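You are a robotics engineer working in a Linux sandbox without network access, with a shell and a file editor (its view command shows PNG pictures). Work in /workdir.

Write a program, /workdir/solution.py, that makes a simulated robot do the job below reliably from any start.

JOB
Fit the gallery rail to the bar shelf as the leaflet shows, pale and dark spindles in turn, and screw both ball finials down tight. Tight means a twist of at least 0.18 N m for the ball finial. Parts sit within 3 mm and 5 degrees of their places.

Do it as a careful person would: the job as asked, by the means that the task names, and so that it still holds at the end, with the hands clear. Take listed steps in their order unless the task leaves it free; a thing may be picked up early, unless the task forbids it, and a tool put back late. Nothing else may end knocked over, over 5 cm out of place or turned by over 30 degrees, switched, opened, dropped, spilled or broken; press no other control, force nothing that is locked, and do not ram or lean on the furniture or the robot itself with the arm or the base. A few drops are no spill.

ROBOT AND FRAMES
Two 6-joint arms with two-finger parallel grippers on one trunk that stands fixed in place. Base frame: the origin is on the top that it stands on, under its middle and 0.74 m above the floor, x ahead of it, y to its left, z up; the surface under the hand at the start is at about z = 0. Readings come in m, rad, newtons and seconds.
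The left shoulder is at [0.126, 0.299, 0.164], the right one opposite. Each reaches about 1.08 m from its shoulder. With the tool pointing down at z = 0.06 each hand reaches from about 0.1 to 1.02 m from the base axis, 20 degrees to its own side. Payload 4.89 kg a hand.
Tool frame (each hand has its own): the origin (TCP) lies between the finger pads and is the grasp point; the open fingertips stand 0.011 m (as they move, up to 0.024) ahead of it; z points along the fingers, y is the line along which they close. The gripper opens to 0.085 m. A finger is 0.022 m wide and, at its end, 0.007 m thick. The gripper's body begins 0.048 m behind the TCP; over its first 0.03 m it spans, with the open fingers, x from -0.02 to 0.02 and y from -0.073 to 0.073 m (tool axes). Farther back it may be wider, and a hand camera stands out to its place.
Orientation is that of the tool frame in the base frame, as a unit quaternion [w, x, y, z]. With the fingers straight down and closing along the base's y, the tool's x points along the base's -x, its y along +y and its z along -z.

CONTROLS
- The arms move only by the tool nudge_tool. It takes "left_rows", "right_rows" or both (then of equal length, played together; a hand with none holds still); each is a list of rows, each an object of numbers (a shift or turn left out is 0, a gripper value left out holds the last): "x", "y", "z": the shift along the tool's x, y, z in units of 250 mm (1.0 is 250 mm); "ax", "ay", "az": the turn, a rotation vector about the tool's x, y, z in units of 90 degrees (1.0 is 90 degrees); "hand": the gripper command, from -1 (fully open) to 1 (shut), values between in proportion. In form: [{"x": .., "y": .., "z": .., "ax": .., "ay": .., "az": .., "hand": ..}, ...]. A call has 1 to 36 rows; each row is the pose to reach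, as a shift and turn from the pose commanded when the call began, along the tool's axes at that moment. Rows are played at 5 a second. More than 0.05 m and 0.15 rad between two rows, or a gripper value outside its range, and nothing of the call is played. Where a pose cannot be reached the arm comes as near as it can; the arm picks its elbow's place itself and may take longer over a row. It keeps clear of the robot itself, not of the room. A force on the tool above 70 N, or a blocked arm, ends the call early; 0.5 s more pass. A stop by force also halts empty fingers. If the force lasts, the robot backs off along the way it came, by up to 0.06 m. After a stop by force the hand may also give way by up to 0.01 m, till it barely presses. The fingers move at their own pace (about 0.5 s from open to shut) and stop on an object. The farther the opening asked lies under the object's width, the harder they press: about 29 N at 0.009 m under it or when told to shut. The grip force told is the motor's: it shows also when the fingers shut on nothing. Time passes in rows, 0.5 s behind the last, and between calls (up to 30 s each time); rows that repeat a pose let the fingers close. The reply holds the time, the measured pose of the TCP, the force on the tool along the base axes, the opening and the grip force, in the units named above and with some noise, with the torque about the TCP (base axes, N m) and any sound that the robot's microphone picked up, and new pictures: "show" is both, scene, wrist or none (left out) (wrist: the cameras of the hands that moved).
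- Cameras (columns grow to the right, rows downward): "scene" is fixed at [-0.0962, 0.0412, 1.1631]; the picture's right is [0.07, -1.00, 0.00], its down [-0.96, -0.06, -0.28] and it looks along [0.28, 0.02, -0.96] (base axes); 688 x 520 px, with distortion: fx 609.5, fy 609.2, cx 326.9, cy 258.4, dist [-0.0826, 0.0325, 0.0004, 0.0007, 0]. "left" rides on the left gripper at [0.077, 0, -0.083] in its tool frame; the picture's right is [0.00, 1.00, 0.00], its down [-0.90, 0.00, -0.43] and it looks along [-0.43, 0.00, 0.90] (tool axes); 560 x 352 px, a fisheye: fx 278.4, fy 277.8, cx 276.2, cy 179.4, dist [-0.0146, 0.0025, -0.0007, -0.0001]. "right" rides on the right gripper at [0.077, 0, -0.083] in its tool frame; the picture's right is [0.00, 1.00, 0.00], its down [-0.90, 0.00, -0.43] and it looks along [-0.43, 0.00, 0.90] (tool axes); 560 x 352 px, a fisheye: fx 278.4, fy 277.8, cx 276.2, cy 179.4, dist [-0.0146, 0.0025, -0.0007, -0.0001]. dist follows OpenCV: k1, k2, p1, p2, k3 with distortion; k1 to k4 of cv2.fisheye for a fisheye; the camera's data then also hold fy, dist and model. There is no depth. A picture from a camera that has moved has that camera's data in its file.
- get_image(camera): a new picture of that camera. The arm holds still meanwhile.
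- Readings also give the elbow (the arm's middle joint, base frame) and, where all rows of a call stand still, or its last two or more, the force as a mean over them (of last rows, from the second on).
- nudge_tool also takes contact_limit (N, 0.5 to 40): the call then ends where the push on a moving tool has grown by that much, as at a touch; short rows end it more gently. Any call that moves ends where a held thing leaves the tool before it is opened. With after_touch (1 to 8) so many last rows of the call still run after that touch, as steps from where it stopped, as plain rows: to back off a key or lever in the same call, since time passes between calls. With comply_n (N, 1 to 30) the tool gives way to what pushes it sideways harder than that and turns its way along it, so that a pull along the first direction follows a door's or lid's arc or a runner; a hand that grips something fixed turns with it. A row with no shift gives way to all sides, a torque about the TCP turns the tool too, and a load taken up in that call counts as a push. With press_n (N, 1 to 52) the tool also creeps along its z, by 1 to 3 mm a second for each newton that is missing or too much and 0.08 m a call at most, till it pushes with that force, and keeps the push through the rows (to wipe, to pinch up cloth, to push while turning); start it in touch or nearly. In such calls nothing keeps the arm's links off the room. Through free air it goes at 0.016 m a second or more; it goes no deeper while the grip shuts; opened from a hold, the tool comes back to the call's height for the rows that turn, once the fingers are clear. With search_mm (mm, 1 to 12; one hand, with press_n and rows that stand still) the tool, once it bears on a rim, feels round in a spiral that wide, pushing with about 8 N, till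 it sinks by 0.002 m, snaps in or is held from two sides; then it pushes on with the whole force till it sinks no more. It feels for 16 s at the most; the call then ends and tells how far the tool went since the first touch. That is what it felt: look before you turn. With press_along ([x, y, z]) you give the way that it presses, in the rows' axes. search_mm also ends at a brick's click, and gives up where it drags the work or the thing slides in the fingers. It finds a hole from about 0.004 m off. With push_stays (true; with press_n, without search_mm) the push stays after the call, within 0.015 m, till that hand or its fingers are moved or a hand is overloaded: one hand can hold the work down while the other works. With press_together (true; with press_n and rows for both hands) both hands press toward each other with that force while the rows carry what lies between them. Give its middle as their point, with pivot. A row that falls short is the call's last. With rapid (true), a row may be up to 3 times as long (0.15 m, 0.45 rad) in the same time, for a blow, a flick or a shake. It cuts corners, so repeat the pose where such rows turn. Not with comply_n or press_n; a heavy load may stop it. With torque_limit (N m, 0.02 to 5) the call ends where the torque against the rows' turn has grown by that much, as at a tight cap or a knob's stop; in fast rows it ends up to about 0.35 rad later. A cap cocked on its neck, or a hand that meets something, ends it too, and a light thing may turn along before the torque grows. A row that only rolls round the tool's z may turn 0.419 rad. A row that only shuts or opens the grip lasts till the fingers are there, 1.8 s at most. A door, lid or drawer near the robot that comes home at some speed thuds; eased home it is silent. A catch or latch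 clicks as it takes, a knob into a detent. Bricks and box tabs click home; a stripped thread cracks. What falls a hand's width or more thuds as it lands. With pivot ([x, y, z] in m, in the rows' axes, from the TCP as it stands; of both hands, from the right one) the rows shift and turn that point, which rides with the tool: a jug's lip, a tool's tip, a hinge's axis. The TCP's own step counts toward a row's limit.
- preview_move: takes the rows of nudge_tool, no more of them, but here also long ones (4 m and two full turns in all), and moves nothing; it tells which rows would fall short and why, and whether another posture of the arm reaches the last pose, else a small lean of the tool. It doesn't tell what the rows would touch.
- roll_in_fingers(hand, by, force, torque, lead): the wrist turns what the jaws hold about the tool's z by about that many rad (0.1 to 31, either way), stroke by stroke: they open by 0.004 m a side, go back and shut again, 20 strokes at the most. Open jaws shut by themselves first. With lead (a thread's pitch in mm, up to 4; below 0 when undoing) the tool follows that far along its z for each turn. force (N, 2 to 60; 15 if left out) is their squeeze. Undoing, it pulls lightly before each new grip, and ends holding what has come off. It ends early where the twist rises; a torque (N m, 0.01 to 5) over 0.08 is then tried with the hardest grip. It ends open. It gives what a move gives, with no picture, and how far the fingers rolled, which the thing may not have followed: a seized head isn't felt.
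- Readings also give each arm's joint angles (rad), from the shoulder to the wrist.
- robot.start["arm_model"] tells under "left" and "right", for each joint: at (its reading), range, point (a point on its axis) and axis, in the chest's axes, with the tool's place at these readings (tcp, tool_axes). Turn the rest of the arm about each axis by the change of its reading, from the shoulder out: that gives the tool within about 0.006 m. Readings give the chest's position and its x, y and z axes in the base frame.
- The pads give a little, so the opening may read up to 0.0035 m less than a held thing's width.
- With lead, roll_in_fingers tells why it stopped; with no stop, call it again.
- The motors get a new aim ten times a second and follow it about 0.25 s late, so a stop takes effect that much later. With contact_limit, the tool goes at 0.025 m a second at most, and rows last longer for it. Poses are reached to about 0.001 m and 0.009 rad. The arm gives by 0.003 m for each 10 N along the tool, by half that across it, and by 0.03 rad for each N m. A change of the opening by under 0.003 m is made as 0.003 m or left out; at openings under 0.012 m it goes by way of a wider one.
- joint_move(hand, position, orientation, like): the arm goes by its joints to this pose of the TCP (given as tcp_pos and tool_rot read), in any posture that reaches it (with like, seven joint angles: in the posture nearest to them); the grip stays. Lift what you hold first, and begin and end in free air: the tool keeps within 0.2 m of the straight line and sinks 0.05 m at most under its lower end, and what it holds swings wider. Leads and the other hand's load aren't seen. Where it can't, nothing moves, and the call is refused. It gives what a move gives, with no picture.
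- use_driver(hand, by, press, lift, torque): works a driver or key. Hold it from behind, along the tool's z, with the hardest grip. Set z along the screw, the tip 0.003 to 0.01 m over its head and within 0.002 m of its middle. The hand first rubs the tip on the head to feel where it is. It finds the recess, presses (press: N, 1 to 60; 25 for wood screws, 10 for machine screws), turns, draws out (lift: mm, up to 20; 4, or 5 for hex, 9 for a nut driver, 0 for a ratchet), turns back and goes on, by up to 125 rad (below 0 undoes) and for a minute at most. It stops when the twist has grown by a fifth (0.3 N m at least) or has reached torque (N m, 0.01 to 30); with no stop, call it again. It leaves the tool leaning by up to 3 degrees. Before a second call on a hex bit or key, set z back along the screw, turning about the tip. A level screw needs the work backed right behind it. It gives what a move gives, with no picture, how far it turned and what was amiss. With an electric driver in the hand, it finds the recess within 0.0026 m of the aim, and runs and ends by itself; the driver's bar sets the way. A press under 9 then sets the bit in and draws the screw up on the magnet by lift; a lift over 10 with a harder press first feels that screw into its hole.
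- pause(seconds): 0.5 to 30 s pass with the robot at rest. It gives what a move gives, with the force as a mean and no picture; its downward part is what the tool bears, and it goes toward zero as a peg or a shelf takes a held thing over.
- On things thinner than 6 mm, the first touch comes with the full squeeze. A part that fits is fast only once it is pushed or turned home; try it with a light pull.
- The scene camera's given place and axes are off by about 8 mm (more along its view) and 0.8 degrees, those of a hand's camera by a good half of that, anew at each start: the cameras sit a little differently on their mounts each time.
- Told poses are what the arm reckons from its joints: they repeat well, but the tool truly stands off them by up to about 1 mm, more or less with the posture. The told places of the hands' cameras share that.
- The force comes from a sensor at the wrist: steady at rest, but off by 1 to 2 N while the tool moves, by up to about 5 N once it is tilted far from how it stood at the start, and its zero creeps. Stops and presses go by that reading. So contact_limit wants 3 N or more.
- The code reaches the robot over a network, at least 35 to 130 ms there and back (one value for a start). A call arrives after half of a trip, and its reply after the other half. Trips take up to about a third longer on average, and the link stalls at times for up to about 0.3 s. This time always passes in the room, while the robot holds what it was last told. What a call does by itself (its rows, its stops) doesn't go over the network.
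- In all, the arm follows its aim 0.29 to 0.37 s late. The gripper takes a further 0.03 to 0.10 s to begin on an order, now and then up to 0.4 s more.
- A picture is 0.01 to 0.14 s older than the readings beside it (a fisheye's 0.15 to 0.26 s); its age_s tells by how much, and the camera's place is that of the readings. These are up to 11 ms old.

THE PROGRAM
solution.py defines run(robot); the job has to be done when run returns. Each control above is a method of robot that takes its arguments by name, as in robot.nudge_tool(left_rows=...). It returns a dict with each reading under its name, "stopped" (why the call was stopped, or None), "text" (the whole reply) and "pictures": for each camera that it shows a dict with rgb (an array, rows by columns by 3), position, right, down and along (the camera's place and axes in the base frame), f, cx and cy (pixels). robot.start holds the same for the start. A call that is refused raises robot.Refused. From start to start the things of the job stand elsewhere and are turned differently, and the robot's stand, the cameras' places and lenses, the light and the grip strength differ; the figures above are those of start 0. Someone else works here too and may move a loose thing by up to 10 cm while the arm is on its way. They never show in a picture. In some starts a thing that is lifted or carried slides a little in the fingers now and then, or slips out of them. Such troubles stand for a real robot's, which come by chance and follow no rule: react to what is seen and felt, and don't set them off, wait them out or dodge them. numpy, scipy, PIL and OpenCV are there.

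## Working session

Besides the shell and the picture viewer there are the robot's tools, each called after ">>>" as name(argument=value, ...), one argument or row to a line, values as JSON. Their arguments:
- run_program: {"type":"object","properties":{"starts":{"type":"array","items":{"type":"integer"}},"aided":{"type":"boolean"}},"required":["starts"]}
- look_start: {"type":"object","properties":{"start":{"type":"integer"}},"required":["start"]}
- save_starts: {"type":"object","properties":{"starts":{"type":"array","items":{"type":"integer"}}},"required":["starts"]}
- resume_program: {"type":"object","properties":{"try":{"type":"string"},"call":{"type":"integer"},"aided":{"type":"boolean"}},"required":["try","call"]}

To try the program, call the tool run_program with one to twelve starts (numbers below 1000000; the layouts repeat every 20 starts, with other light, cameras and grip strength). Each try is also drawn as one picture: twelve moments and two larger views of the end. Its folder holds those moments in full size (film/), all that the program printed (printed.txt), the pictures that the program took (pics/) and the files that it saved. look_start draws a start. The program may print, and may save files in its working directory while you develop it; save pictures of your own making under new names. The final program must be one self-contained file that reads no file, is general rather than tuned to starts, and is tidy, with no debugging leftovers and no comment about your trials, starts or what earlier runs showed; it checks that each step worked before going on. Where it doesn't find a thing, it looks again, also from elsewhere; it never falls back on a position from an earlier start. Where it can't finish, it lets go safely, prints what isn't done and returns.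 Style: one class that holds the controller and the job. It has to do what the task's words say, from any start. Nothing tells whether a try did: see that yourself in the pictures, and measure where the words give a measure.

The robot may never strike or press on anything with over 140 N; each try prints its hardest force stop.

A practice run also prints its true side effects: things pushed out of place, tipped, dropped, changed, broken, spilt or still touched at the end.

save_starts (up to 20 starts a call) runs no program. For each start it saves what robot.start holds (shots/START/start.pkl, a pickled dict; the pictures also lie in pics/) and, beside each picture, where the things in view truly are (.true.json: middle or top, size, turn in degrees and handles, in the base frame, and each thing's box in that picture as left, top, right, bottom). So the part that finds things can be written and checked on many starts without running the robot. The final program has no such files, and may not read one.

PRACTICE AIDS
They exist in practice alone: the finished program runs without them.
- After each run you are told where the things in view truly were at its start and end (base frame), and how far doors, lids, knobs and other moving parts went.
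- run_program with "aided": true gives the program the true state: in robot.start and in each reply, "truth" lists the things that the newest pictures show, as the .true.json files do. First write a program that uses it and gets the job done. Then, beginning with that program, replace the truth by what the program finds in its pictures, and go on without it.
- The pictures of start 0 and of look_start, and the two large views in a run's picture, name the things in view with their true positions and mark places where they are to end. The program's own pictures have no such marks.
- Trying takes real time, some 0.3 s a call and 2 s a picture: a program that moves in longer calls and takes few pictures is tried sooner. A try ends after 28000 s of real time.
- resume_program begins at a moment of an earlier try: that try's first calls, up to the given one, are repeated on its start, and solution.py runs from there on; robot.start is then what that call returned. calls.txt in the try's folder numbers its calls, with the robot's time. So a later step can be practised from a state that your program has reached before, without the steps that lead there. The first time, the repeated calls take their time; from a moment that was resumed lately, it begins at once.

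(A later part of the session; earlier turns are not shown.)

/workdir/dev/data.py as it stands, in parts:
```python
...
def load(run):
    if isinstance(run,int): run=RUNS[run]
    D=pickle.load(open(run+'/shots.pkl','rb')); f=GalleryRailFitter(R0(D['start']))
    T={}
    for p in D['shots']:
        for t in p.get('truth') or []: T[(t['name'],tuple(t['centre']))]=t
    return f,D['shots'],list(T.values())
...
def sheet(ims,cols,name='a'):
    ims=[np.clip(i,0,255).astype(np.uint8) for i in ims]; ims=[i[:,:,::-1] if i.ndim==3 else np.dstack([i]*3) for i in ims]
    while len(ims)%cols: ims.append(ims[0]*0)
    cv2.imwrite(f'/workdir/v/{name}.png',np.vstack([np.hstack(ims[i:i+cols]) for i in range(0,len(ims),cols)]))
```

View /workdir/v/a.png

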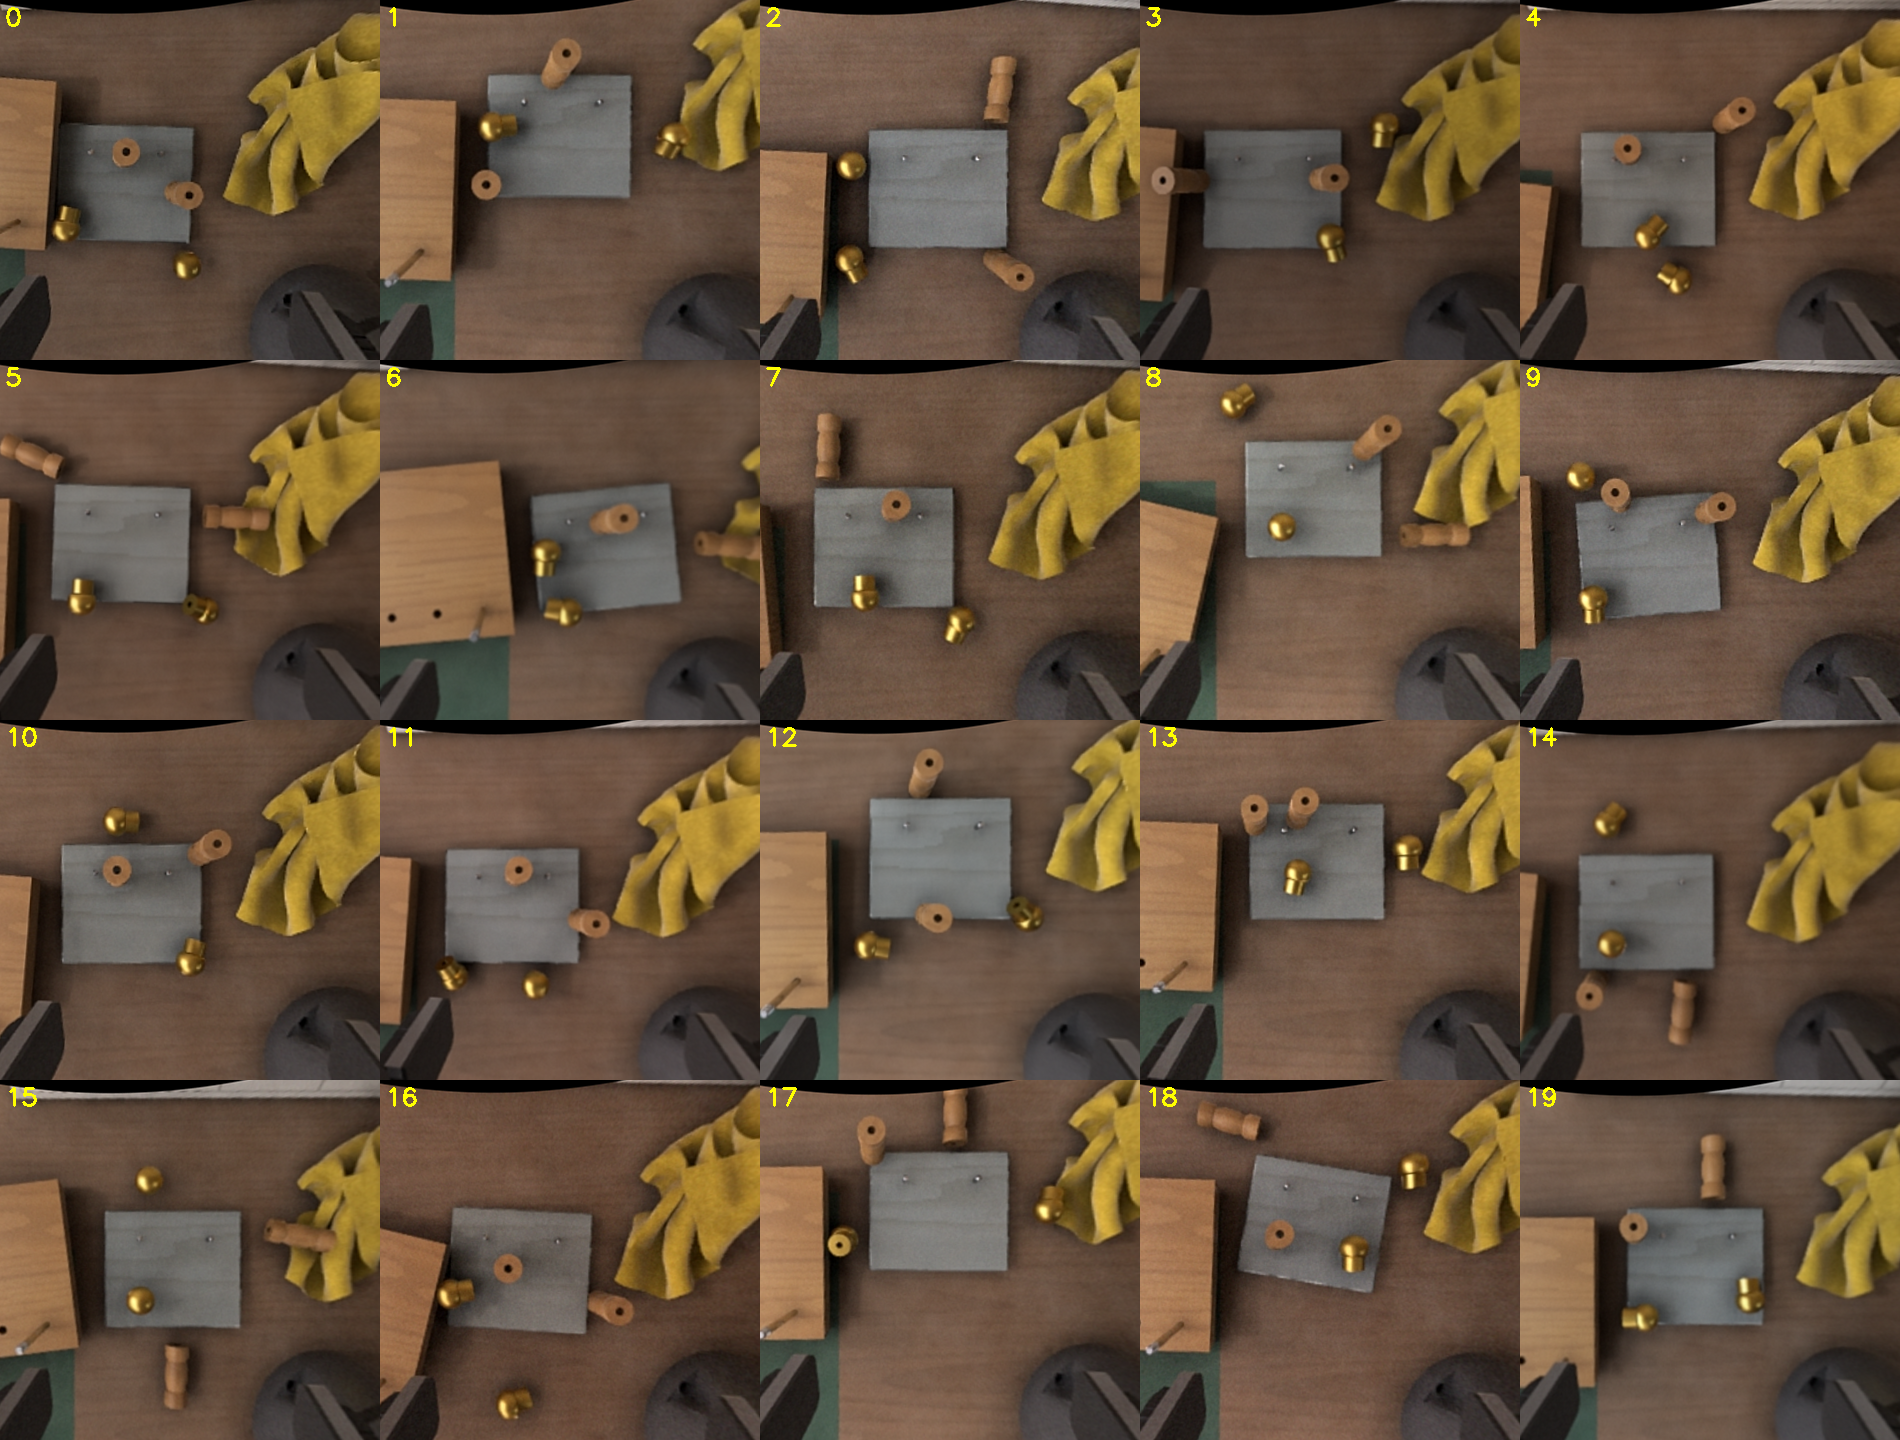

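```bash
cd /workdir && ls src dev runs && cat src/00_head.py src/10_geom.py
```

```text
dev:
base0.py
cam0.py
data.py
dbg.py
e1.py
e2.py
e3.py
e4.py
e5.py
e6.py
kin_test.py
lib.py
log.txt
mk.sh
mock.py
sheet.py
shots.pkl
t.py

runs:
002_start1
003_start13
004_start13
005_start13
005_start33
006_start13
007_start13
008_start16
008_start4
009_start105
009_start126
009_start147
009_start168
009_start189
009_start20
009_start41
009_start62
009_start83
010_start210
010_start231
010_start252
010_start273
010_start294
010_start315
010_start337
010_start358
010_start379

src:
00_head.py
10_geom.py
20_class.py
"""Fits the gallery rail to the bar shelf: spindles, end posts, hand rail, ball finials.

Everything is found with the two hand cameras, which are first calibrated on the shelf's row of holes.
Lengths are in metres, angles in radians, places in the base frame.
"""
from itertools import combinations, product
from types import SimpleNamespace as Item

import cv2
import numpy as np
from scipy.optimize import least_squares
from scipy.spatial import cKDTree
from scipy.spatial.transform import Rotation

X, Y, Z = np.eye(3)
DEG = np.pi / 180

# The robot.
SIDE = {'left': 1, 'right': -1}
OTHER = {'left': 'right', 'right': 'left'}
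UPPER_ARM, FOREARM, WRIST_SHIFT, WRIST_LINK, TOOL_LENGTH = 0.425, 0.392, 0.134, 0.1, 0.242
JOINT_LOW = np.array([-0.9, -1.3, 0.3, -1.0, 0.4, -2.95])
JOINT_HIGH = np.array([2.2, 1.7, 2.8, 4.6, 2.74, 2.95])
JOINT_COST = np.array([2.0, 2.0, 1.5, 1.0, 1.0, 0.8])
PARKED = np.array([1.05, -0.1, 0.4, 0.3, 1.571, 0.0])
FULL_OPENING = 0.085

# The kit. A profile lists (height, radius) from the foot of a turned part to its top.
SHELF_TOP, SHELF_LENGTH, SHELF_DEPTH, HOLE_INSET = 0.034, 0.39, 0.16, 0.025
PITCH, HOLE_RADIUS = 0.042, 0.004
STUD_AT, STUD_TOP, STUD_RADIUS = 0.168, 0.119, 0.003
RAIL_SIZE = np.array([0.38, 0.024, 0.014])
TENON = 0.01


# ---------------------------------------------------------------- geometry

def unit(v):
    v = np.asarray(v, float)
    return v / np.maximum(np.linalg.norm(v, axis=-1, keepdims=True), 1e-12)


def turn(rotvec):
    return Rotation.from_rotvec(rotvec).as_matrix()


def turn_of(matrix):
    return Rotation.from_matrix(matrix).as_rotvec()


def heading(angle):
    return np.array([np.cos(angle), np.sin(angle), 0.0])


def frame(z, x):
    """Axes (as columns) with this z, and x as near to the given one as it can be."""
    z = unit(z)
    x = unit(x - z * np.dot(x, z))
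    return np.column_stack([x, np.cross(z, x), z])


def angle_between(a, b):
    return np.arccos(np.clip(np.dot(unit(a), unit(b)), -1, 1))


def box(centre, axes, size):
    return Item(centre=np.asarray(centre, float), axes=axes, half=np.asarray(size) / 2, radius=0.0)


def rod(a, b, radius):
    """A rod with round ends, as a box of no width with a radius."""
    a, b = np.asarray(a, float), np.asarray(b, float)
    along = b - a + 1e-9 * Z
    return Item(centre=(a + b) / 2, axes=frame(along, np.array([0.6, 0.7, 0.1])),
                half=Z * np.linalg.norm(along) / 2, radius=radius)


def distance_to(solid, points):
    over = np.abs((points - solid.centre) @ solid.axes) - solid.half
    return np.linalg.norm(np.maximum(over, 0), axis=-1) + np.minimum(over.max(-1), 0) - solid.radius


def finger_reach(opening):
    """How far the fingertips stand ahead of the TCP."""
    return np.sqrt(0.057 ** 2 - (opening / 2 - 0.006) ** 2) - 0.0328


def hand_balls(opening):
    """The fingers, then the gripper's body and its camera, as rows of (x, y, z, radius) in the tool frame."""
    tip, half = finger_reach(opening), opening / 2
    fingers, body = [], [(0.085, 0, -0.095, 0.028), (0.05, 0, -0.115, 0.022)]
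    for s in (1, -1):
        fingers += [(x, s * (half + 0.0035), tip - back, 0.0035)
                    for x in (-0.0078, 0, 0.0078) for back in (0.003, 0.01, 0.018, 0.026)]
        fingers += [(x, s * (half + 0.009), tip - back, 0.008) for x in (-0.005, 0.005) for back in (0.028, 0.04)]
        knuckle, root = np.array([half + 0.011, tip - 0.048]), np.array([0.047 + 0.3 * half, -0.058])
        for t in (0, 0.5, 1):
            y, z = knuckle + t * (root - knuckle)
            body += [(x, s * y, z, 0.012) for x in (-0.007, 0.007)]
        body += [(0, s * 0.042, -0.075, 0.022), (0, s * 0.015, -0.068, 0.021)]
    body += [(0, 0, z, 0.04) for z in (-0.095, -0.12, -0.145)]
    return np.array(fingers), np.array(body)


# ---------------------------------------------------------------- pictures

def project(view, points):
    """Pixels (column, row) of points in a fisheye picture."""
    c = (np.asarray(points) - view.eye) @ view.axes
    r = np.hypot(c[..., 0], c[..., 1]) + 1e-12
    t = np.arctan2(r, c[..., 2])
    bent = t * (1 + np.polyval(np.append(view.dist[::-1], 0), np.minimum(t * t, 2)))
    return c[..., :2] * (bent / r)[..., None] * view.focus + view.middle


def rays(view, pixels):
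    flat = (np.asarray(pixels, float) - view.middle) / view.focus
    bent = np.linalg.norm(flat, axis=-1, keepdims=True) + 1e-12
    t = bent
    for _ in range(4):
        t = bent / (1 + np.polyval(np.append(view.dist[::-1], 0), t * t))
    return np.concatenate([flat * np.sin(t) / bent, np.cos(t)], -1) @ view.axes.T


def on_level(view, pixels, z):
    ray = rays(view, pixels)
    return view.eye + ray * ((z - view.eye[2]) / np.minimum(ray[..., 2:], -1e-3))


def sample(image, pixels, how=cv2.INTER_LINEAR):
    """An image's values at pixels of any shape; zero outside the image."""
    flat = pixels.reshape(-1, 2).astype(np.float32)
    grid = np.vstack([flat, np.zeros((-len(flat) % 256 or 256, 2), np.float32)]).reshape(-1, 256, 2)
    values = cv2.remap(image, grid, None, how).reshape((-1,) + image.shape[2:])
    return values[:len(flat)].reshape(pixels.shape[:-1] + image.shape[2:])


def level_grid(xs, ys, z, step):
    x, y = np.meshgrid(np.arange(*xs, step), np.arange(*ys, step), indexing='ij')
    return np.stack([x, y, np.full_like(x, z)], -1)


class Unfinished(Exception):
    """A step that cannot be carried out as things stand."""
```

```bash
cd /workdir && cat src/20_class.py && cat dev/mk.sh dev/dbg.py dev/e6.py dev/data.py
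```

```text
class GalleryRailFitter:

    def __init__(self, robot):
        self.robot = robot
        self.state = dict(robot.start)
        self.random = np.random.default_rng(0)
        self.aim = {hand: self.pose(hand) for hand in SIDE}
        self.opening = dict.fromkeys(SIDE, FULL_OPENING)
        self.load = dict.fromkeys(SIDE)
        self.shoulder, self.told_mount = {}, {}
        for hand in SIDE:
            self.shoulder[hand] = np.add(self.state['chest position'], self.state['arm_model'][hand]['point'][0])
            eye, axes = self.told_camera(self.state['pictures'][hand])
            place, tool = self.pose(hand)
            self.told_mount[hand] = (tool.T @ (eye - place), tool.T @ axes)
        self.mount = dict(self.told_mount)
        self.things = {}
        self.shelf = None
        self.set_up_room()

    # ------------------------------------------------------------ readings

    def call(self, control, **arguments):
        reply = getattr(self.robot, control)(**arguments)
        self.state.update(reply)
        return reply

    def pose(self, hand):
        w, x, y, z = self.state[hand + '_tool_rot']
        return np.array(self.state[hand + '_tcp_pos']), Rotation.from_quat([x, y, z, w]).as_matrix()

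    def joints(self, hand):
        return np.delete(self.state[hand + '_joint angles'], 2)

    def force(self, hand):
        return np.array(self.state[hand + '_contact_force'])

    def width(self, hand):
        return self.state[hand + '_gripper_width']

    # ------------------------------------------------------------ the arms' shape

    def chain(self, hand, joints):
        """Joint places, link directions and the tool's pose, for one posture or for rows of them."""
        s, q = SIDE[hand], np.asarray(joints)[..., None]
        ahead = np.cos(q[..., 0, :]) * X - s * np.sin(q[..., 0, :]) * Y
        inward = -s * np.cross(Z, ahead)
        upper, fore, drop = (np.sin(t) * ahead + np.cos(t) * Z for t in
                             (q[..., 1, :], q[..., 1, :] + q[..., 2, :], q[..., 1, :] + q[..., 2, :] - q[..., 3, :]))
        link = -s * np.cross(inward, drop)
        elbow = self.shoulder[hand] + UPPER_ARM * upper
        wrist = elbow + FOREARM * fore
        centre = wrist + WRIST_SHIFT * inward + WRIST_LINK * link
        z = inward * np.cos(q[..., 4, :]) - drop * np.sin(q[..., 4, :])
        x = s * np.cross(z, link) * np.sin(q[..., 5, :]) - link * np.cos(q[..., 5, :])
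        return Item(inward=inward, link=link, elbow=elbow, wrist=wrist, centre=centre,
                    place=centre + TOOL_LENGTH * z, axes=np.stack([x, np.cross(z, x), z], -1))

    def posture(self, hand, place, axes):
        """The elbow-up joint angles for a tool pose, or None."""
        s, z = SIDE[hand], axes[:, 2]
        d = place - TOOL_LENGTH * z - self.shoulder[hand]
        if np.hypot(*d[:2]) < WRIST_SHIFT + 0.03:
            return None
        bearing = np.arctan2(d[1], d[0]) + s * np.arcsin(WRIST_SHIFT / np.hypot(*d[:2]))
        ahead = heading(bearing)
        pitch = np.arctan2(-z @ ahead, -z[2])
        link = np.cos(pitch) * ahead - np.sin(pitch) * Z
        out, up = (d - WRIST_LINK * link) @ ahead, (d - WRIST_LINK * link)[2]
        cosine = (out ** 2 + up ** 2 - UPPER_ARM ** 2 - FOREARM ** 2) / (2 * UPPER_ARM * FOREARM)
        if abs(cosine) > 1:
            return None
        elbow = np.arccos(cosine)
        lift = np.arctan2(out, up) - np.arctan2(FOREARM * np.sin(elbow), UPPER_ARM + FOREARM * cosine)
        q = np.array([-s * bearing, lift, elbow, lift + elbow - pitch,
                      np.arccos(-s * (ahead[0] * z[1] - ahead[1] * z[0])),
                      s * np.arctan2(link @ axes[:, 1] * -1, -link @ axes[:, 0])])
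        return q if np.all((q > JOINT_LOW) & (q < JOINT_HIGH)) else None

    def arm_rods(self, hand, c):
        """The links as (start, end, radius): shoulder, upper arm, elbow, forearm and the wrist's three."""
        top, i, z = self.shoulder[hand], c.inward, c.axes[..., 2]
        return [(top + 0.038 * i, top + 0.158 * i, 0.06), (top + 0.138 * i, c.elbow + 0.138 * i, 0.052),
                (c.elbow + 0.02 * i, c.elbow + 0.15 * i, 0.058), (c.elbow + 0.007 * i, c.wrist + 0.007 * i, 0.04),
                (c.wrist - 0.013 * i, c.wrist + 0.127 * i, 0.042),
                (c.centre - 0.12 * c.link, c.centre, 0.042), (c.centre - 0.02 * z, c.centre + 0.07 * z, 0.042)]

    def arm_solids(self, hand):
        c = self.chain(hand, self.joints(hand))
        body = hand_balls(self.opening[hand])[1]
        return ([rod(*link) for link in self.arm_rods(hand, c)]
                + [rod(c.centre, c.place - 0.04 * c.axes[:, 2], 0.075),
                   rod(c.centre, c.place + c.axes @ body[0, :3], 0.035)])

    # ------------------------------------------------------------ planning

    def set_up_room(self):
        """The bench, the bounds that the arms keep to, the robot's fixed parts, and room for what is not yet seen."""
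        self.bounds = [box([0.3, 0, -0.5], np.eye(3), [3, 3, 1]), box([1.17, 0, 0], np.eye(3), [1, 3, 3]),
                       box([0, 1.11, 0], np.eye(3), [3, 1, 3]), box([0, -1.07, 0], np.eye(3), [3, 1, 3])]
        self.bases = {hand: rod(top * [1, 1, 0], top, 0.068) for hand, top in self.shoulder.items()}
        self.mast = [box([0, 0, 0.05], np.eye(3), [0.14, 0.11, 0.1]), rod([0, 0, 0.1], [-0.15, 0, 0.8], 0.03),
                     rod([-0.15, -0.05, 0.85], [-0.15, 0.05, 0.85], 0.09)]
        self.things['leaflet'] = [box([0.59, -0.3, 0.135], np.eye(3), [0.42, 0.56, 0.27])]
        self.things['unseen'] = [box([0.3, 0, 0.06], np.eye(3), [0.36, 0.3, 0.12])]

    def clearance(self, hand, postures, opening=None, load=None, ignore=(), slack=0.0):
        """For each posture, the room left beyond the safety margins; slack widens the hand's and the load's."""
        c = self.chain(hand, np.atleast_2d(postures))
        fingers, body = hand_balls(self.opening[hand] if opening is None else opening)
        local = np.vstack([fingers + [0, 0, 0, slack], body + [0, 0, 0, 0.003 + slack]]
                          + ([] if load is None else [load + [0, 0, 0, slack]]))
        points, radii = [c.place[:, None] + local[:, :3] @ c.axes.transpose(0, 2, 1)], [local[:, 3]]
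        links = self.arm_rods(hand, c)
        for (a, b, radius), count in zip(links, (5, 9, 4, 11, 5, 4, 3)):
            points.append(a[:, None] + (b - a)[:, None] * np.linspace(0, 1, count)[:, None])
            radii.append(np.full(count, radius + 0.005))
        tool, tool_radii = points[0][:, len(fingers):], radii[0][len(fingers):]
        points, radii = np.concatenate(points, 1), np.concatenate(radii)
        room = np.full(len(points), np.inf)
        solids = self.bounds + [s for name, group in self.things.items() if name not in ignore for s in group]
        for solid in solids:
            room = np.minimum(room, (distance_to(solid, points) - radii).min(1))
        for solid in self.mast + [self.bases[OTHER[hand]]] + self.arm_solids(OTHER[hand]):
            room = np.minimum(room, (distance_to(solid, points) - radii).min(1) - 0.012)
        room = np.minimum(room, (distance_to(self.bases[hand], tool) - tool_radii).min(1) - 0.015)
        for a, b, radius in links[:5]:
            along = (b - a)[:, None]
            t = np.clip(((tool - a[:, None]) * along).sum(-1) / (along ** 2).sum(-1), 0, 1)
            gap = np.linalg.norm(tool - a[:, None] - t[..., None] * along, axis=-1) - tool_radii - radius
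            room = np.minimum(room, gap.min(1) - 0.017)
        return room

    def route(self, hand, start, goal):
        """A clear way between two postures, as a dense list of postures: straight if it can be, else by a detour."""
        load = None if self.load[hand] is None else self.load[hand].balls

        def leg(a, b):
            return np.linspace(a, b, int(np.abs((b - a) * JOINT_COST).max() / 0.04) + 2)

        ends = self.clearance(hand, [start, goal], load=load, slack=0.008)

        def clear(stops):
            way = np.vstack([leg(a, b) for a, b in zip(stops, stops[1:])])
            # The margin may be short at the two ends, as long as it grows on the way.
            steps = np.arange(len(way))
            need = np.minimum(0, np.minimum(ends[0] + 0.0005 * (steps - 3), ends[1] + 0.0005 * (steps[::-1] - 3)))
            for stride in (6, 1):
                if np.any(self.clearance(hand, way[::stride], load=load, slack=0.008) < need[::stride]):
                    return None
            return way

        def raised(q, height):
            c = self.chain(hand, q)
            for back in (0, 0.5, 1):
                lifted = self.posture(hand, c.place + height * (Z + back * SIDE[hand] * Y), c.axes)
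                if lifted is not None:
                    return lifted
            return q

        plans = [[start, goal]]
        plans += [[start, raised((start + goal) / 2, height), goal] for height in (0.05, 0.12)]
        plans += [[start, raised(start, height), raised(goal, height), goal] for height in (0.05, 0.1, 0.2)]
        for spread in (0.2, 0.35, 0.6):
            detours = [(start + goal) / 2 + self.random.normal(0, spread, 6) for _ in range(60)]
            detours = [q for q in detours if np.all((q > JOINT_LOW) & (q < JOINT_HIGH))]
            plans += [[start, raised(start, 0.06), q, raised(goal, 0.06), goal] for q in detours]
        for stops in plans:
            way = clear(stops)
            if way is not None:
                return way
        return None

    def effort(self, hand, posture):
        return np.abs((posture - self.joints(hand)) * JOINT_COST).max()

    # ------------------------------------------------------------ moving

    def play(self, hand, poses, opening=None, **options):
        """Plays tool poses as rows. Returns why the robot stopped, or None."""
        if opening is not None:
            self.opening[hand] = opening
        for first in range(0, len(poses), 36):
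            place, axes = self.aim[hand]
            rows = []
            for to_place, to_axes in poses[first:first + 36]:
                values = (*(axes.T @ (to_place - place) / 0.25), *(turn_of(axes.T @ to_axes) / (np.pi / 2)))
                rows.append(dict(zip(('x', 'y', 'z', 'ax', 'ay', 'az'), map(float, values))))
                if opening is not None:
                    rows[-1]['hand'] = float(1 - 2 * opening / FULL_OPENING)
            stopped = self.call('nudge_tool', **{hand + '_rows': rows}, **options)['stopped']
            self.aim[hand] = (to_place, to_axes)
            if stopped or 'press_n' in options or self.is_off(hand, to_place, to_axes):
                self.aim[hand] = self.pose(hand)
            if stopped:
                return stopped
        return None

    def is_off(self, hand, place, axes, shift=0.003, angle=0.02):
        at, tool = self.pose(hand)
        return np.linalg.norm(at - place) > shift or np.linalg.norm(turn_of(tool.T @ axes)) > angle

    def straight(self, hand, place, axes=None, step=0.03, start=None):
        """Poses on a straight line from the present aim."""
        from_place, from_axes = start or self.aim[hand]
        spin = np.zeros(3) if axes is None else turn_of(from_axes.T @ axes)
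        count = int(max(np.linalg.norm(place - from_place) / step, np.linalg.norm(spin) / 0.12)) + 1
        return [(from_place + (place - from_place) * t, from_axes @ turn(spin * t))
                for t in np.linspace(0, 1, count + 1)[1:]]

    def slide(self, hand, place, axes=None, step=0.03, **options):
        return self.play(hand, self.straight(hand, place, axes, step), **options)

    def travel(self, hand, posture, settle=0, opening=None):
        """Goes to a posture by a clear way."""
        way = self.route(hand, self.joints(hand), posture)
        if way is None:
            raise Unfinished(f'no clear way for the {hand} arm')
        c = self.chain(hand, way)
        poses, last = [], 0
        for i in range(1, len(way)):
            far = (np.linalg.norm(c.place[i] - c.place[last]) > 0.042 or np.abs(way[i] - way[last]).max() > 0.2
                   or np.linalg.norm(turn_of(c.axes[last].T @ c.axes[i])) > 0.135)
            if far:
                last = i - 1
                poses.append((c.place[last], c.axes[last]))
        poses += [(c.place[-1], c.axes[-1])] * (1 + settle)
        stopped = self.play(hand, poses, opening)
        if stopped or self.is_off(hand, *poses[-1], 0.006, 0.04):
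            raise Unfinished(f'the {hand} arm did not arrive ({stopped})')

    def grip(self, hand, opening):
        self.play(hand, [self.aim[hand]], opening)

    def park(self, hand):
        if np.abs(self.joints(hand) - PARKED).max() > 0.1:
            self.travel(hand, PARKED)

    def raise_arms(self):
        """Lifts both hands from wherever they start and draws each to its own side."""
        for hand in sorted(SIDE, key=lambda h: SIDE[h] * self.pose(h)[0][1], reverse=True):
            place, axes = self.pose(hand)
            above = np.array([place[0], min(place[1], 0.5), 0.4])
            self.play(hand, self.straight(hand, above)
                      + self.straight(hand, np.array([0.4, 0.27 * SIDE[hand], 0.45]), None, 0.04, (above, axes)))

    # ------------------------------------------------------------ cameras

    @staticmethod
    def told_camera(picture):
        axes = np.column_stack([picture[name] for name in ('right', 'down', 'along')])
        return np.array(picture['position']), Rotation.from_matrix(axes).as_matrix()

    def shoot(self, hand):
        return self.view_of(hand, self.call('get_image', camera=hand)['pictures'][hand], self.width(hand))

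    def view_of(self, hand, picture, opening):
        """A picture with its camera's data, the tool's pose and the pixels that the fingers leave free."""
        eye, axes = self.told_camera(picture)
        tool = axes @ self.told_mount[hand][1].T
        view = Item(hand=hand, place=eye - tool @ self.told_mount[hand][0], tool=tool,
                    rgb=picture['rgb'].astype(np.float32), dist=np.array(picture['dist']),
                    focus=np.array([picture['f'], picture['fy']]), middle=np.array([picture['cx'], picture['cy']]))
        self.mount_view(view)
        free = np.zeros(view.rgb.shape[:2], np.uint8)
        cv2.circle(free, view.middle.astype(int), int(1.02 * view.focus[0]), 1, -1)
        fingers, body = hand_balls(opening)
        for ball in np.vstack([fingers, body[2:-3]]):
            centre = view.place + tool @ ball[:3]
            size = view.focus[0] * (ball[3] + 0.003) / np.linalg.norm(centre - view.eye)
            cv2.circle(free, project(view, centre).astype(int), int(size) + 1, 0, -1)
        view.free = free.astype(np.float32)
        return view

    def mount_view(self, view, mount=None):
        offset, axes = mount or self.mount[view.hand]
        view.eye, view.axes = view.place + view.tool @ offset, view.tool @ axes
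        return view

    def look(self, hand, target, eyes, downs=None):
        """Pictures the target from the first of these places that the camera can get to, turned as is handiest."""
        offset, mount = self.mount[hand]
        load = None if self.load[hand] is None else self.load[hand].balls
        for eye in eyes:
            postures = []
            for down in downs or [heading(a) for a in np.arange(0, 360, 30) * DEG]:
                sight = frame(target - eye, np.cross(down, target - eye))
                axes = sight @ turn(-0.17 * X) @ mount.T
                postures.append(self.posture(hand, eye - axes @ offset, axes))
            postures = sorted((q for q in postures if q is not None), key=lambda q: self.effort(hand, q))
            for q in postures:
                if (self.clearance(hand, q, load=load, slack=0.01)[0] > 0
                        and self.route(hand, self.joints(hand), q) is not None):
                    self.travel(hand, q, settle=2)
                    return self.shoot(hand)
        return None

#!/bin/bash
# mk.sh experiment.py -> solution.py (dev build);  lib.py = importable copy
cd /workdir; cat src/[0-8]*.py > dev/lib.py; cat dev/lib.py dev/dbg.py dev/$1 > solution.py


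import pickle, time, traceback
np.set_printoptions(precision=4, suppress=True, linewidth=220)
class Dev(GalleryRailFitter):
    def __init__(self, robot):
        self.logf = open('log.txt', 'w'); self.shots = []; self.ncall = 0; self.tag = ''
        super().__init__(robot)
    def log(self, *a):
        print('[%d %.0f]' % (self.ncall, self.state['time_s']), *a, file=self.logf, flush=True)
    def call(self, control, **k):
        self.ncall += 1
        r = super().call(control, **k)
        if r.get('stopped'): self.log('STOPPED', control, r['stopped'])
        for key in r:
            if 'short' in key or 'sound' in key or 'heard' in key: self.log('NOTE', key, r[key])
        return r
    def view_of(self, hand, picture, opening):
        self.shots.append(dict(picture, hand=hand, opening=opening, tag=self.tag, truth=self.state.get('truth'), call=self.ncall,
                               mount=self.mount[hand], told=self.told_mount[hand]))
        return super().view_of(hand, picture, opening)
    def save(self):
        st = {k: v for k, v in self.robot.start.items()}
        pickle.dump(dict(start=st, shots=self.shots), open('shots.pkl', 'wb'))
def run(robot):
    d = Dev(robot); t0 = time.time()
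    try: experiment(d)
    except Exception: d.log(traceback.format_exc()); print('EXC')
    d.log('real', time.time() - t0); d.save()
def experiment(d):
    d.raise_arms()
    for hand in ('left','right'):
        s=SIDE[hand]
        d.park(OTHER[hand])
        def look(tag,t,e,downs=None):
            d.tag=tag; t=np.array(t); v=d.look(hand,t,[np.array(e)+Z*k*.03 for k in range(3)],downs)
            if v is None: d.log('no view',tag)
        look('over',[.21,.05,.03],[.24,.05,.42],[X,-X])
        for i,(e,dn) in enumerate((([.19,.05,.25],X),([.22,.05-.08*s,.25],s*Y),([.3,.05,.24],-X),([.2,.05+.1*s,.25],-s*Y))):
            look('cal',[.16,.05,.034],e,[dn])
        if hand=='left':
            look('parts',[.23,-.26,0],[.23,-.2,.33],[X,-X])
            look('parts',[.23,-.26,0],[.33,-.08,.3])
            look('parts',[.23,-.26,0],[.16,-.08,.28])
        else:
            look('spin',[.24,.39,.05],[.24,.27,.28])
            look('spin',[.24,.39,.05],[.39,.30,.25])
            look('rail',[.38,.38,.02],[.36,.27,.30])
            look('rail',[.38,.38,.02],[.27,.3,.26])
import glob,pickle,re,numpy as np,cv2
from lib import *
np.set_printoptions(precision=4, suppress=True, linewidth=220)
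RUNS=sorted(glob.glob('/workdir/runs/008_*')+glob.glob('/workdir/runs/009_*')+glob.glob('/workdir/runs/010_*'),key=lambda r:int(r.split('start')[-1])%20)
class R0:
    def __init__(s,st): s.start=st
def load(run):
    if isinstance(run,int): run=RUNS[run]
    D=pickle.load(open(run+'/shots.pkl','rb')); f=GalleryRailFitter(R0(D['start']))
    T={}
    for p in D['shots']:
        for t in p.get('truth') or []: T[(t['name'],tuple(t['centre']))]=t
    return f,D['shots'],list(T.values())
def views(f,S,tag=None,hand=None):
    return [f.view_of(p['hand'],p,p['opening']) for p in S if (tag is None or p['tag'] in tag.split()) and (hand is None or p['hand']==hand)]
def sheet(ims,cols,name='a'):
    ims=[np.clip(i,0,255).astype(np.uint8) for i in ims]; ims=[i[:,:,::-1] if i.ndim==3 else np.dstack([i]*3) for i in ims]
    while len(ims)%cols: ims.append(ims[0]*0)
    cv2.imwrite(f'/workdir/v/{name}.png',np.vstack([np.hstack(ims[i:i+cols]) for i in range(0,len(ims),cols)]))
```

View /workdir/start0/pics/000_scene.png

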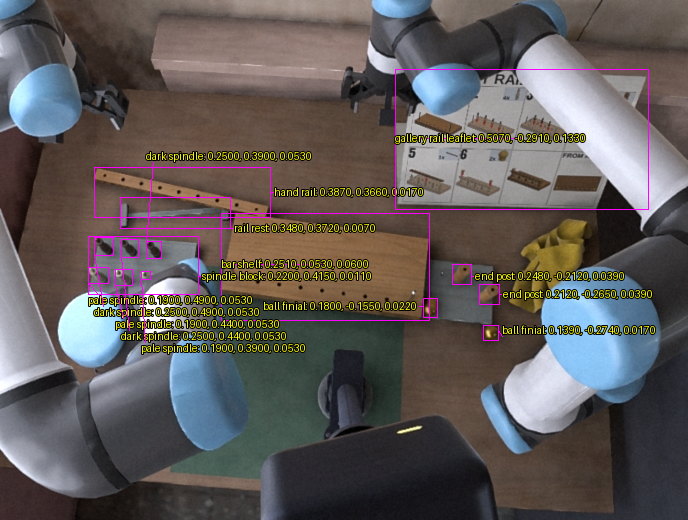

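```bash
cd /workdir/dev && cat > t.py <<'E'
from data import *
f,S,T=load(0)
for t in T: print({k:v for k,v in t.items() if k!='box'})
sheet([p['rgb'] for p in S[:9]],3)
E
python t.py | cut -c1-330
```

```text
{'name': 'bar shelf', 'centre': [0.251, 0.053, 0.06], 'size': [0.39, 0.16, 0.119], 'yaw': -94.0, 'tilt': 0, 'foot_top_z': [0.0, 0.119]}
{'name': 'pale spindle', 'centre': [0.19, 0.49, 0.053], 'size': [0.018, 0.018, 0.083], 'yaw': -90.0, 'tilt': 0, 'foot_top_z': [0.011, 0.094]}
{'name': 'dark spindle', 'centre': [0.25, 0.49, 0.053], 'size': [0.018, 0.018, 0.083], 'yaw': -90.0, 'tilt': 0, 'foot_top_z': [0.011, 0.094]}
{'name': 'pale spindle', 'centre': [0.19, 0.44, 0.053], 'size': [0.018, 0.018, 0.083], 'yaw': -90.0, 'tilt': 0, 'foot_top_z': [0.011, 0.094]}
{'name': 'dark spindle', 'centre': [0.25, 0.44, 0.053], 'size': [0.018, 0.018, 0.083], 'yaw': -90.0, 'tilt': 0, 'foot_top_z': [0.011, 0.094]}
{'name': 'pale spindle', 'centre': [0.19, 0.39, 0.053], 'size': [0.018, 0.018, 0.083], 'yaw': -90.0, 'tilt': 0, 'foot_top_z': [0.011, 0.094]}
{'name': 'dark spindle', 'centre': [0.25, 0.39, 0.053], 'size': [0.018, 0.018, 0.083], 'yaw': -90.0, 'tilt': 0, 'foot_top_z': [0.011, 0.094]}
{'name': 'pale spindle', 'centre': [0.19, 0.34, 0.053], 'size': [0.018, 0.018, 0.083], 'yaw': -90.0, 'tilt': 0, 'foot_top_z': [0.011, 0.094]}
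{'name': 'end post', 'centre': [0.212, -0.265, 0.039], 'size': [0.023, 0.022, 0.06], 'yaw': 110.0, 'tilt': 0, 'foot_top_z': [0.009, 0.069]}
{'name': 'end post', 'centre': [0.248, -0.212, 0.039], 'size': [0.023, 0.022, 0.06], 'yaw': -115.0, 'tilt': 0, 'foot_top_z': [0.009, 0.069]}
{'name': 'hand rail', 'centre': [0.387, 0.366, 0.017], 'size': [0.38, 0.024, 0.014], 'yaw': -100.0, 'tilt': 3, 'foot_top_z': [0.0, 0.033]}
{'name': 'ball finial', 'centre': [0.18, -0.155, 0.022], 'size': [0.028, 0.028, 0.034], 'yaw': 64.0, 'tilt': 81, 'foot_top_z': [0.0, 0.044]}
{'name': 'ball finial', 'centre': [0.139, -0.274, 0.017], 'size': [0.028, 0.028, 0.034], 'yaw': -156.0, 'tilt': 0, 'foot_top_z': [0.0, 0.034]}
{'name': 'peg board', 'centre': [0.221, -0.213, 0.012], 'size': [0.14, 0.12, 0.024], 'yaw': -92.0, 'tilt': 0, 'foot_top_z': [0.0, 0.024]}
{'name': 'rail rest', 'centre': [0.348, 0.372, 0.007], 'size': [0.224, 0.05, 0.014], 'yaw': -82.0, 'tilt': 0, 'foot_top_z': [0.0, 0.014]}
{'name': 'spindle block', 'centre': [0.22, 0.415, 0.011], 'size': [0.2, 0.12, 0.021], 'yaw': -90.0, 'tilt': 0, 'foot_top_z': [0.0, 0.021]}
{'name': 'yellow duster', 'centre': [0.306, -0.41, 0.023], 'corners': [[0.208, -0.315, 0.005], [0.188, -0.366, 0.004], [0.378, -0.492, 0.001], [0.384, -0.441, 0.029]], 'top_z': 0.079, 'own_corners': [[0.299, -0.472, 0.001], [0.39, -0.487, 0.001], [0.306, -0.361, 0.044], [0.216, -0.341, 0.001]], 'lies_open': 0.22}
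{'name': 'gallery rail leaflet', 'centre': [0.507, -0.291, 0.133], 'size': [0.42, 0.193, 0.265], 'yaw': -87.0, 'tilt': 0, 'foot_top_z': [0.0, 0.265]}
```

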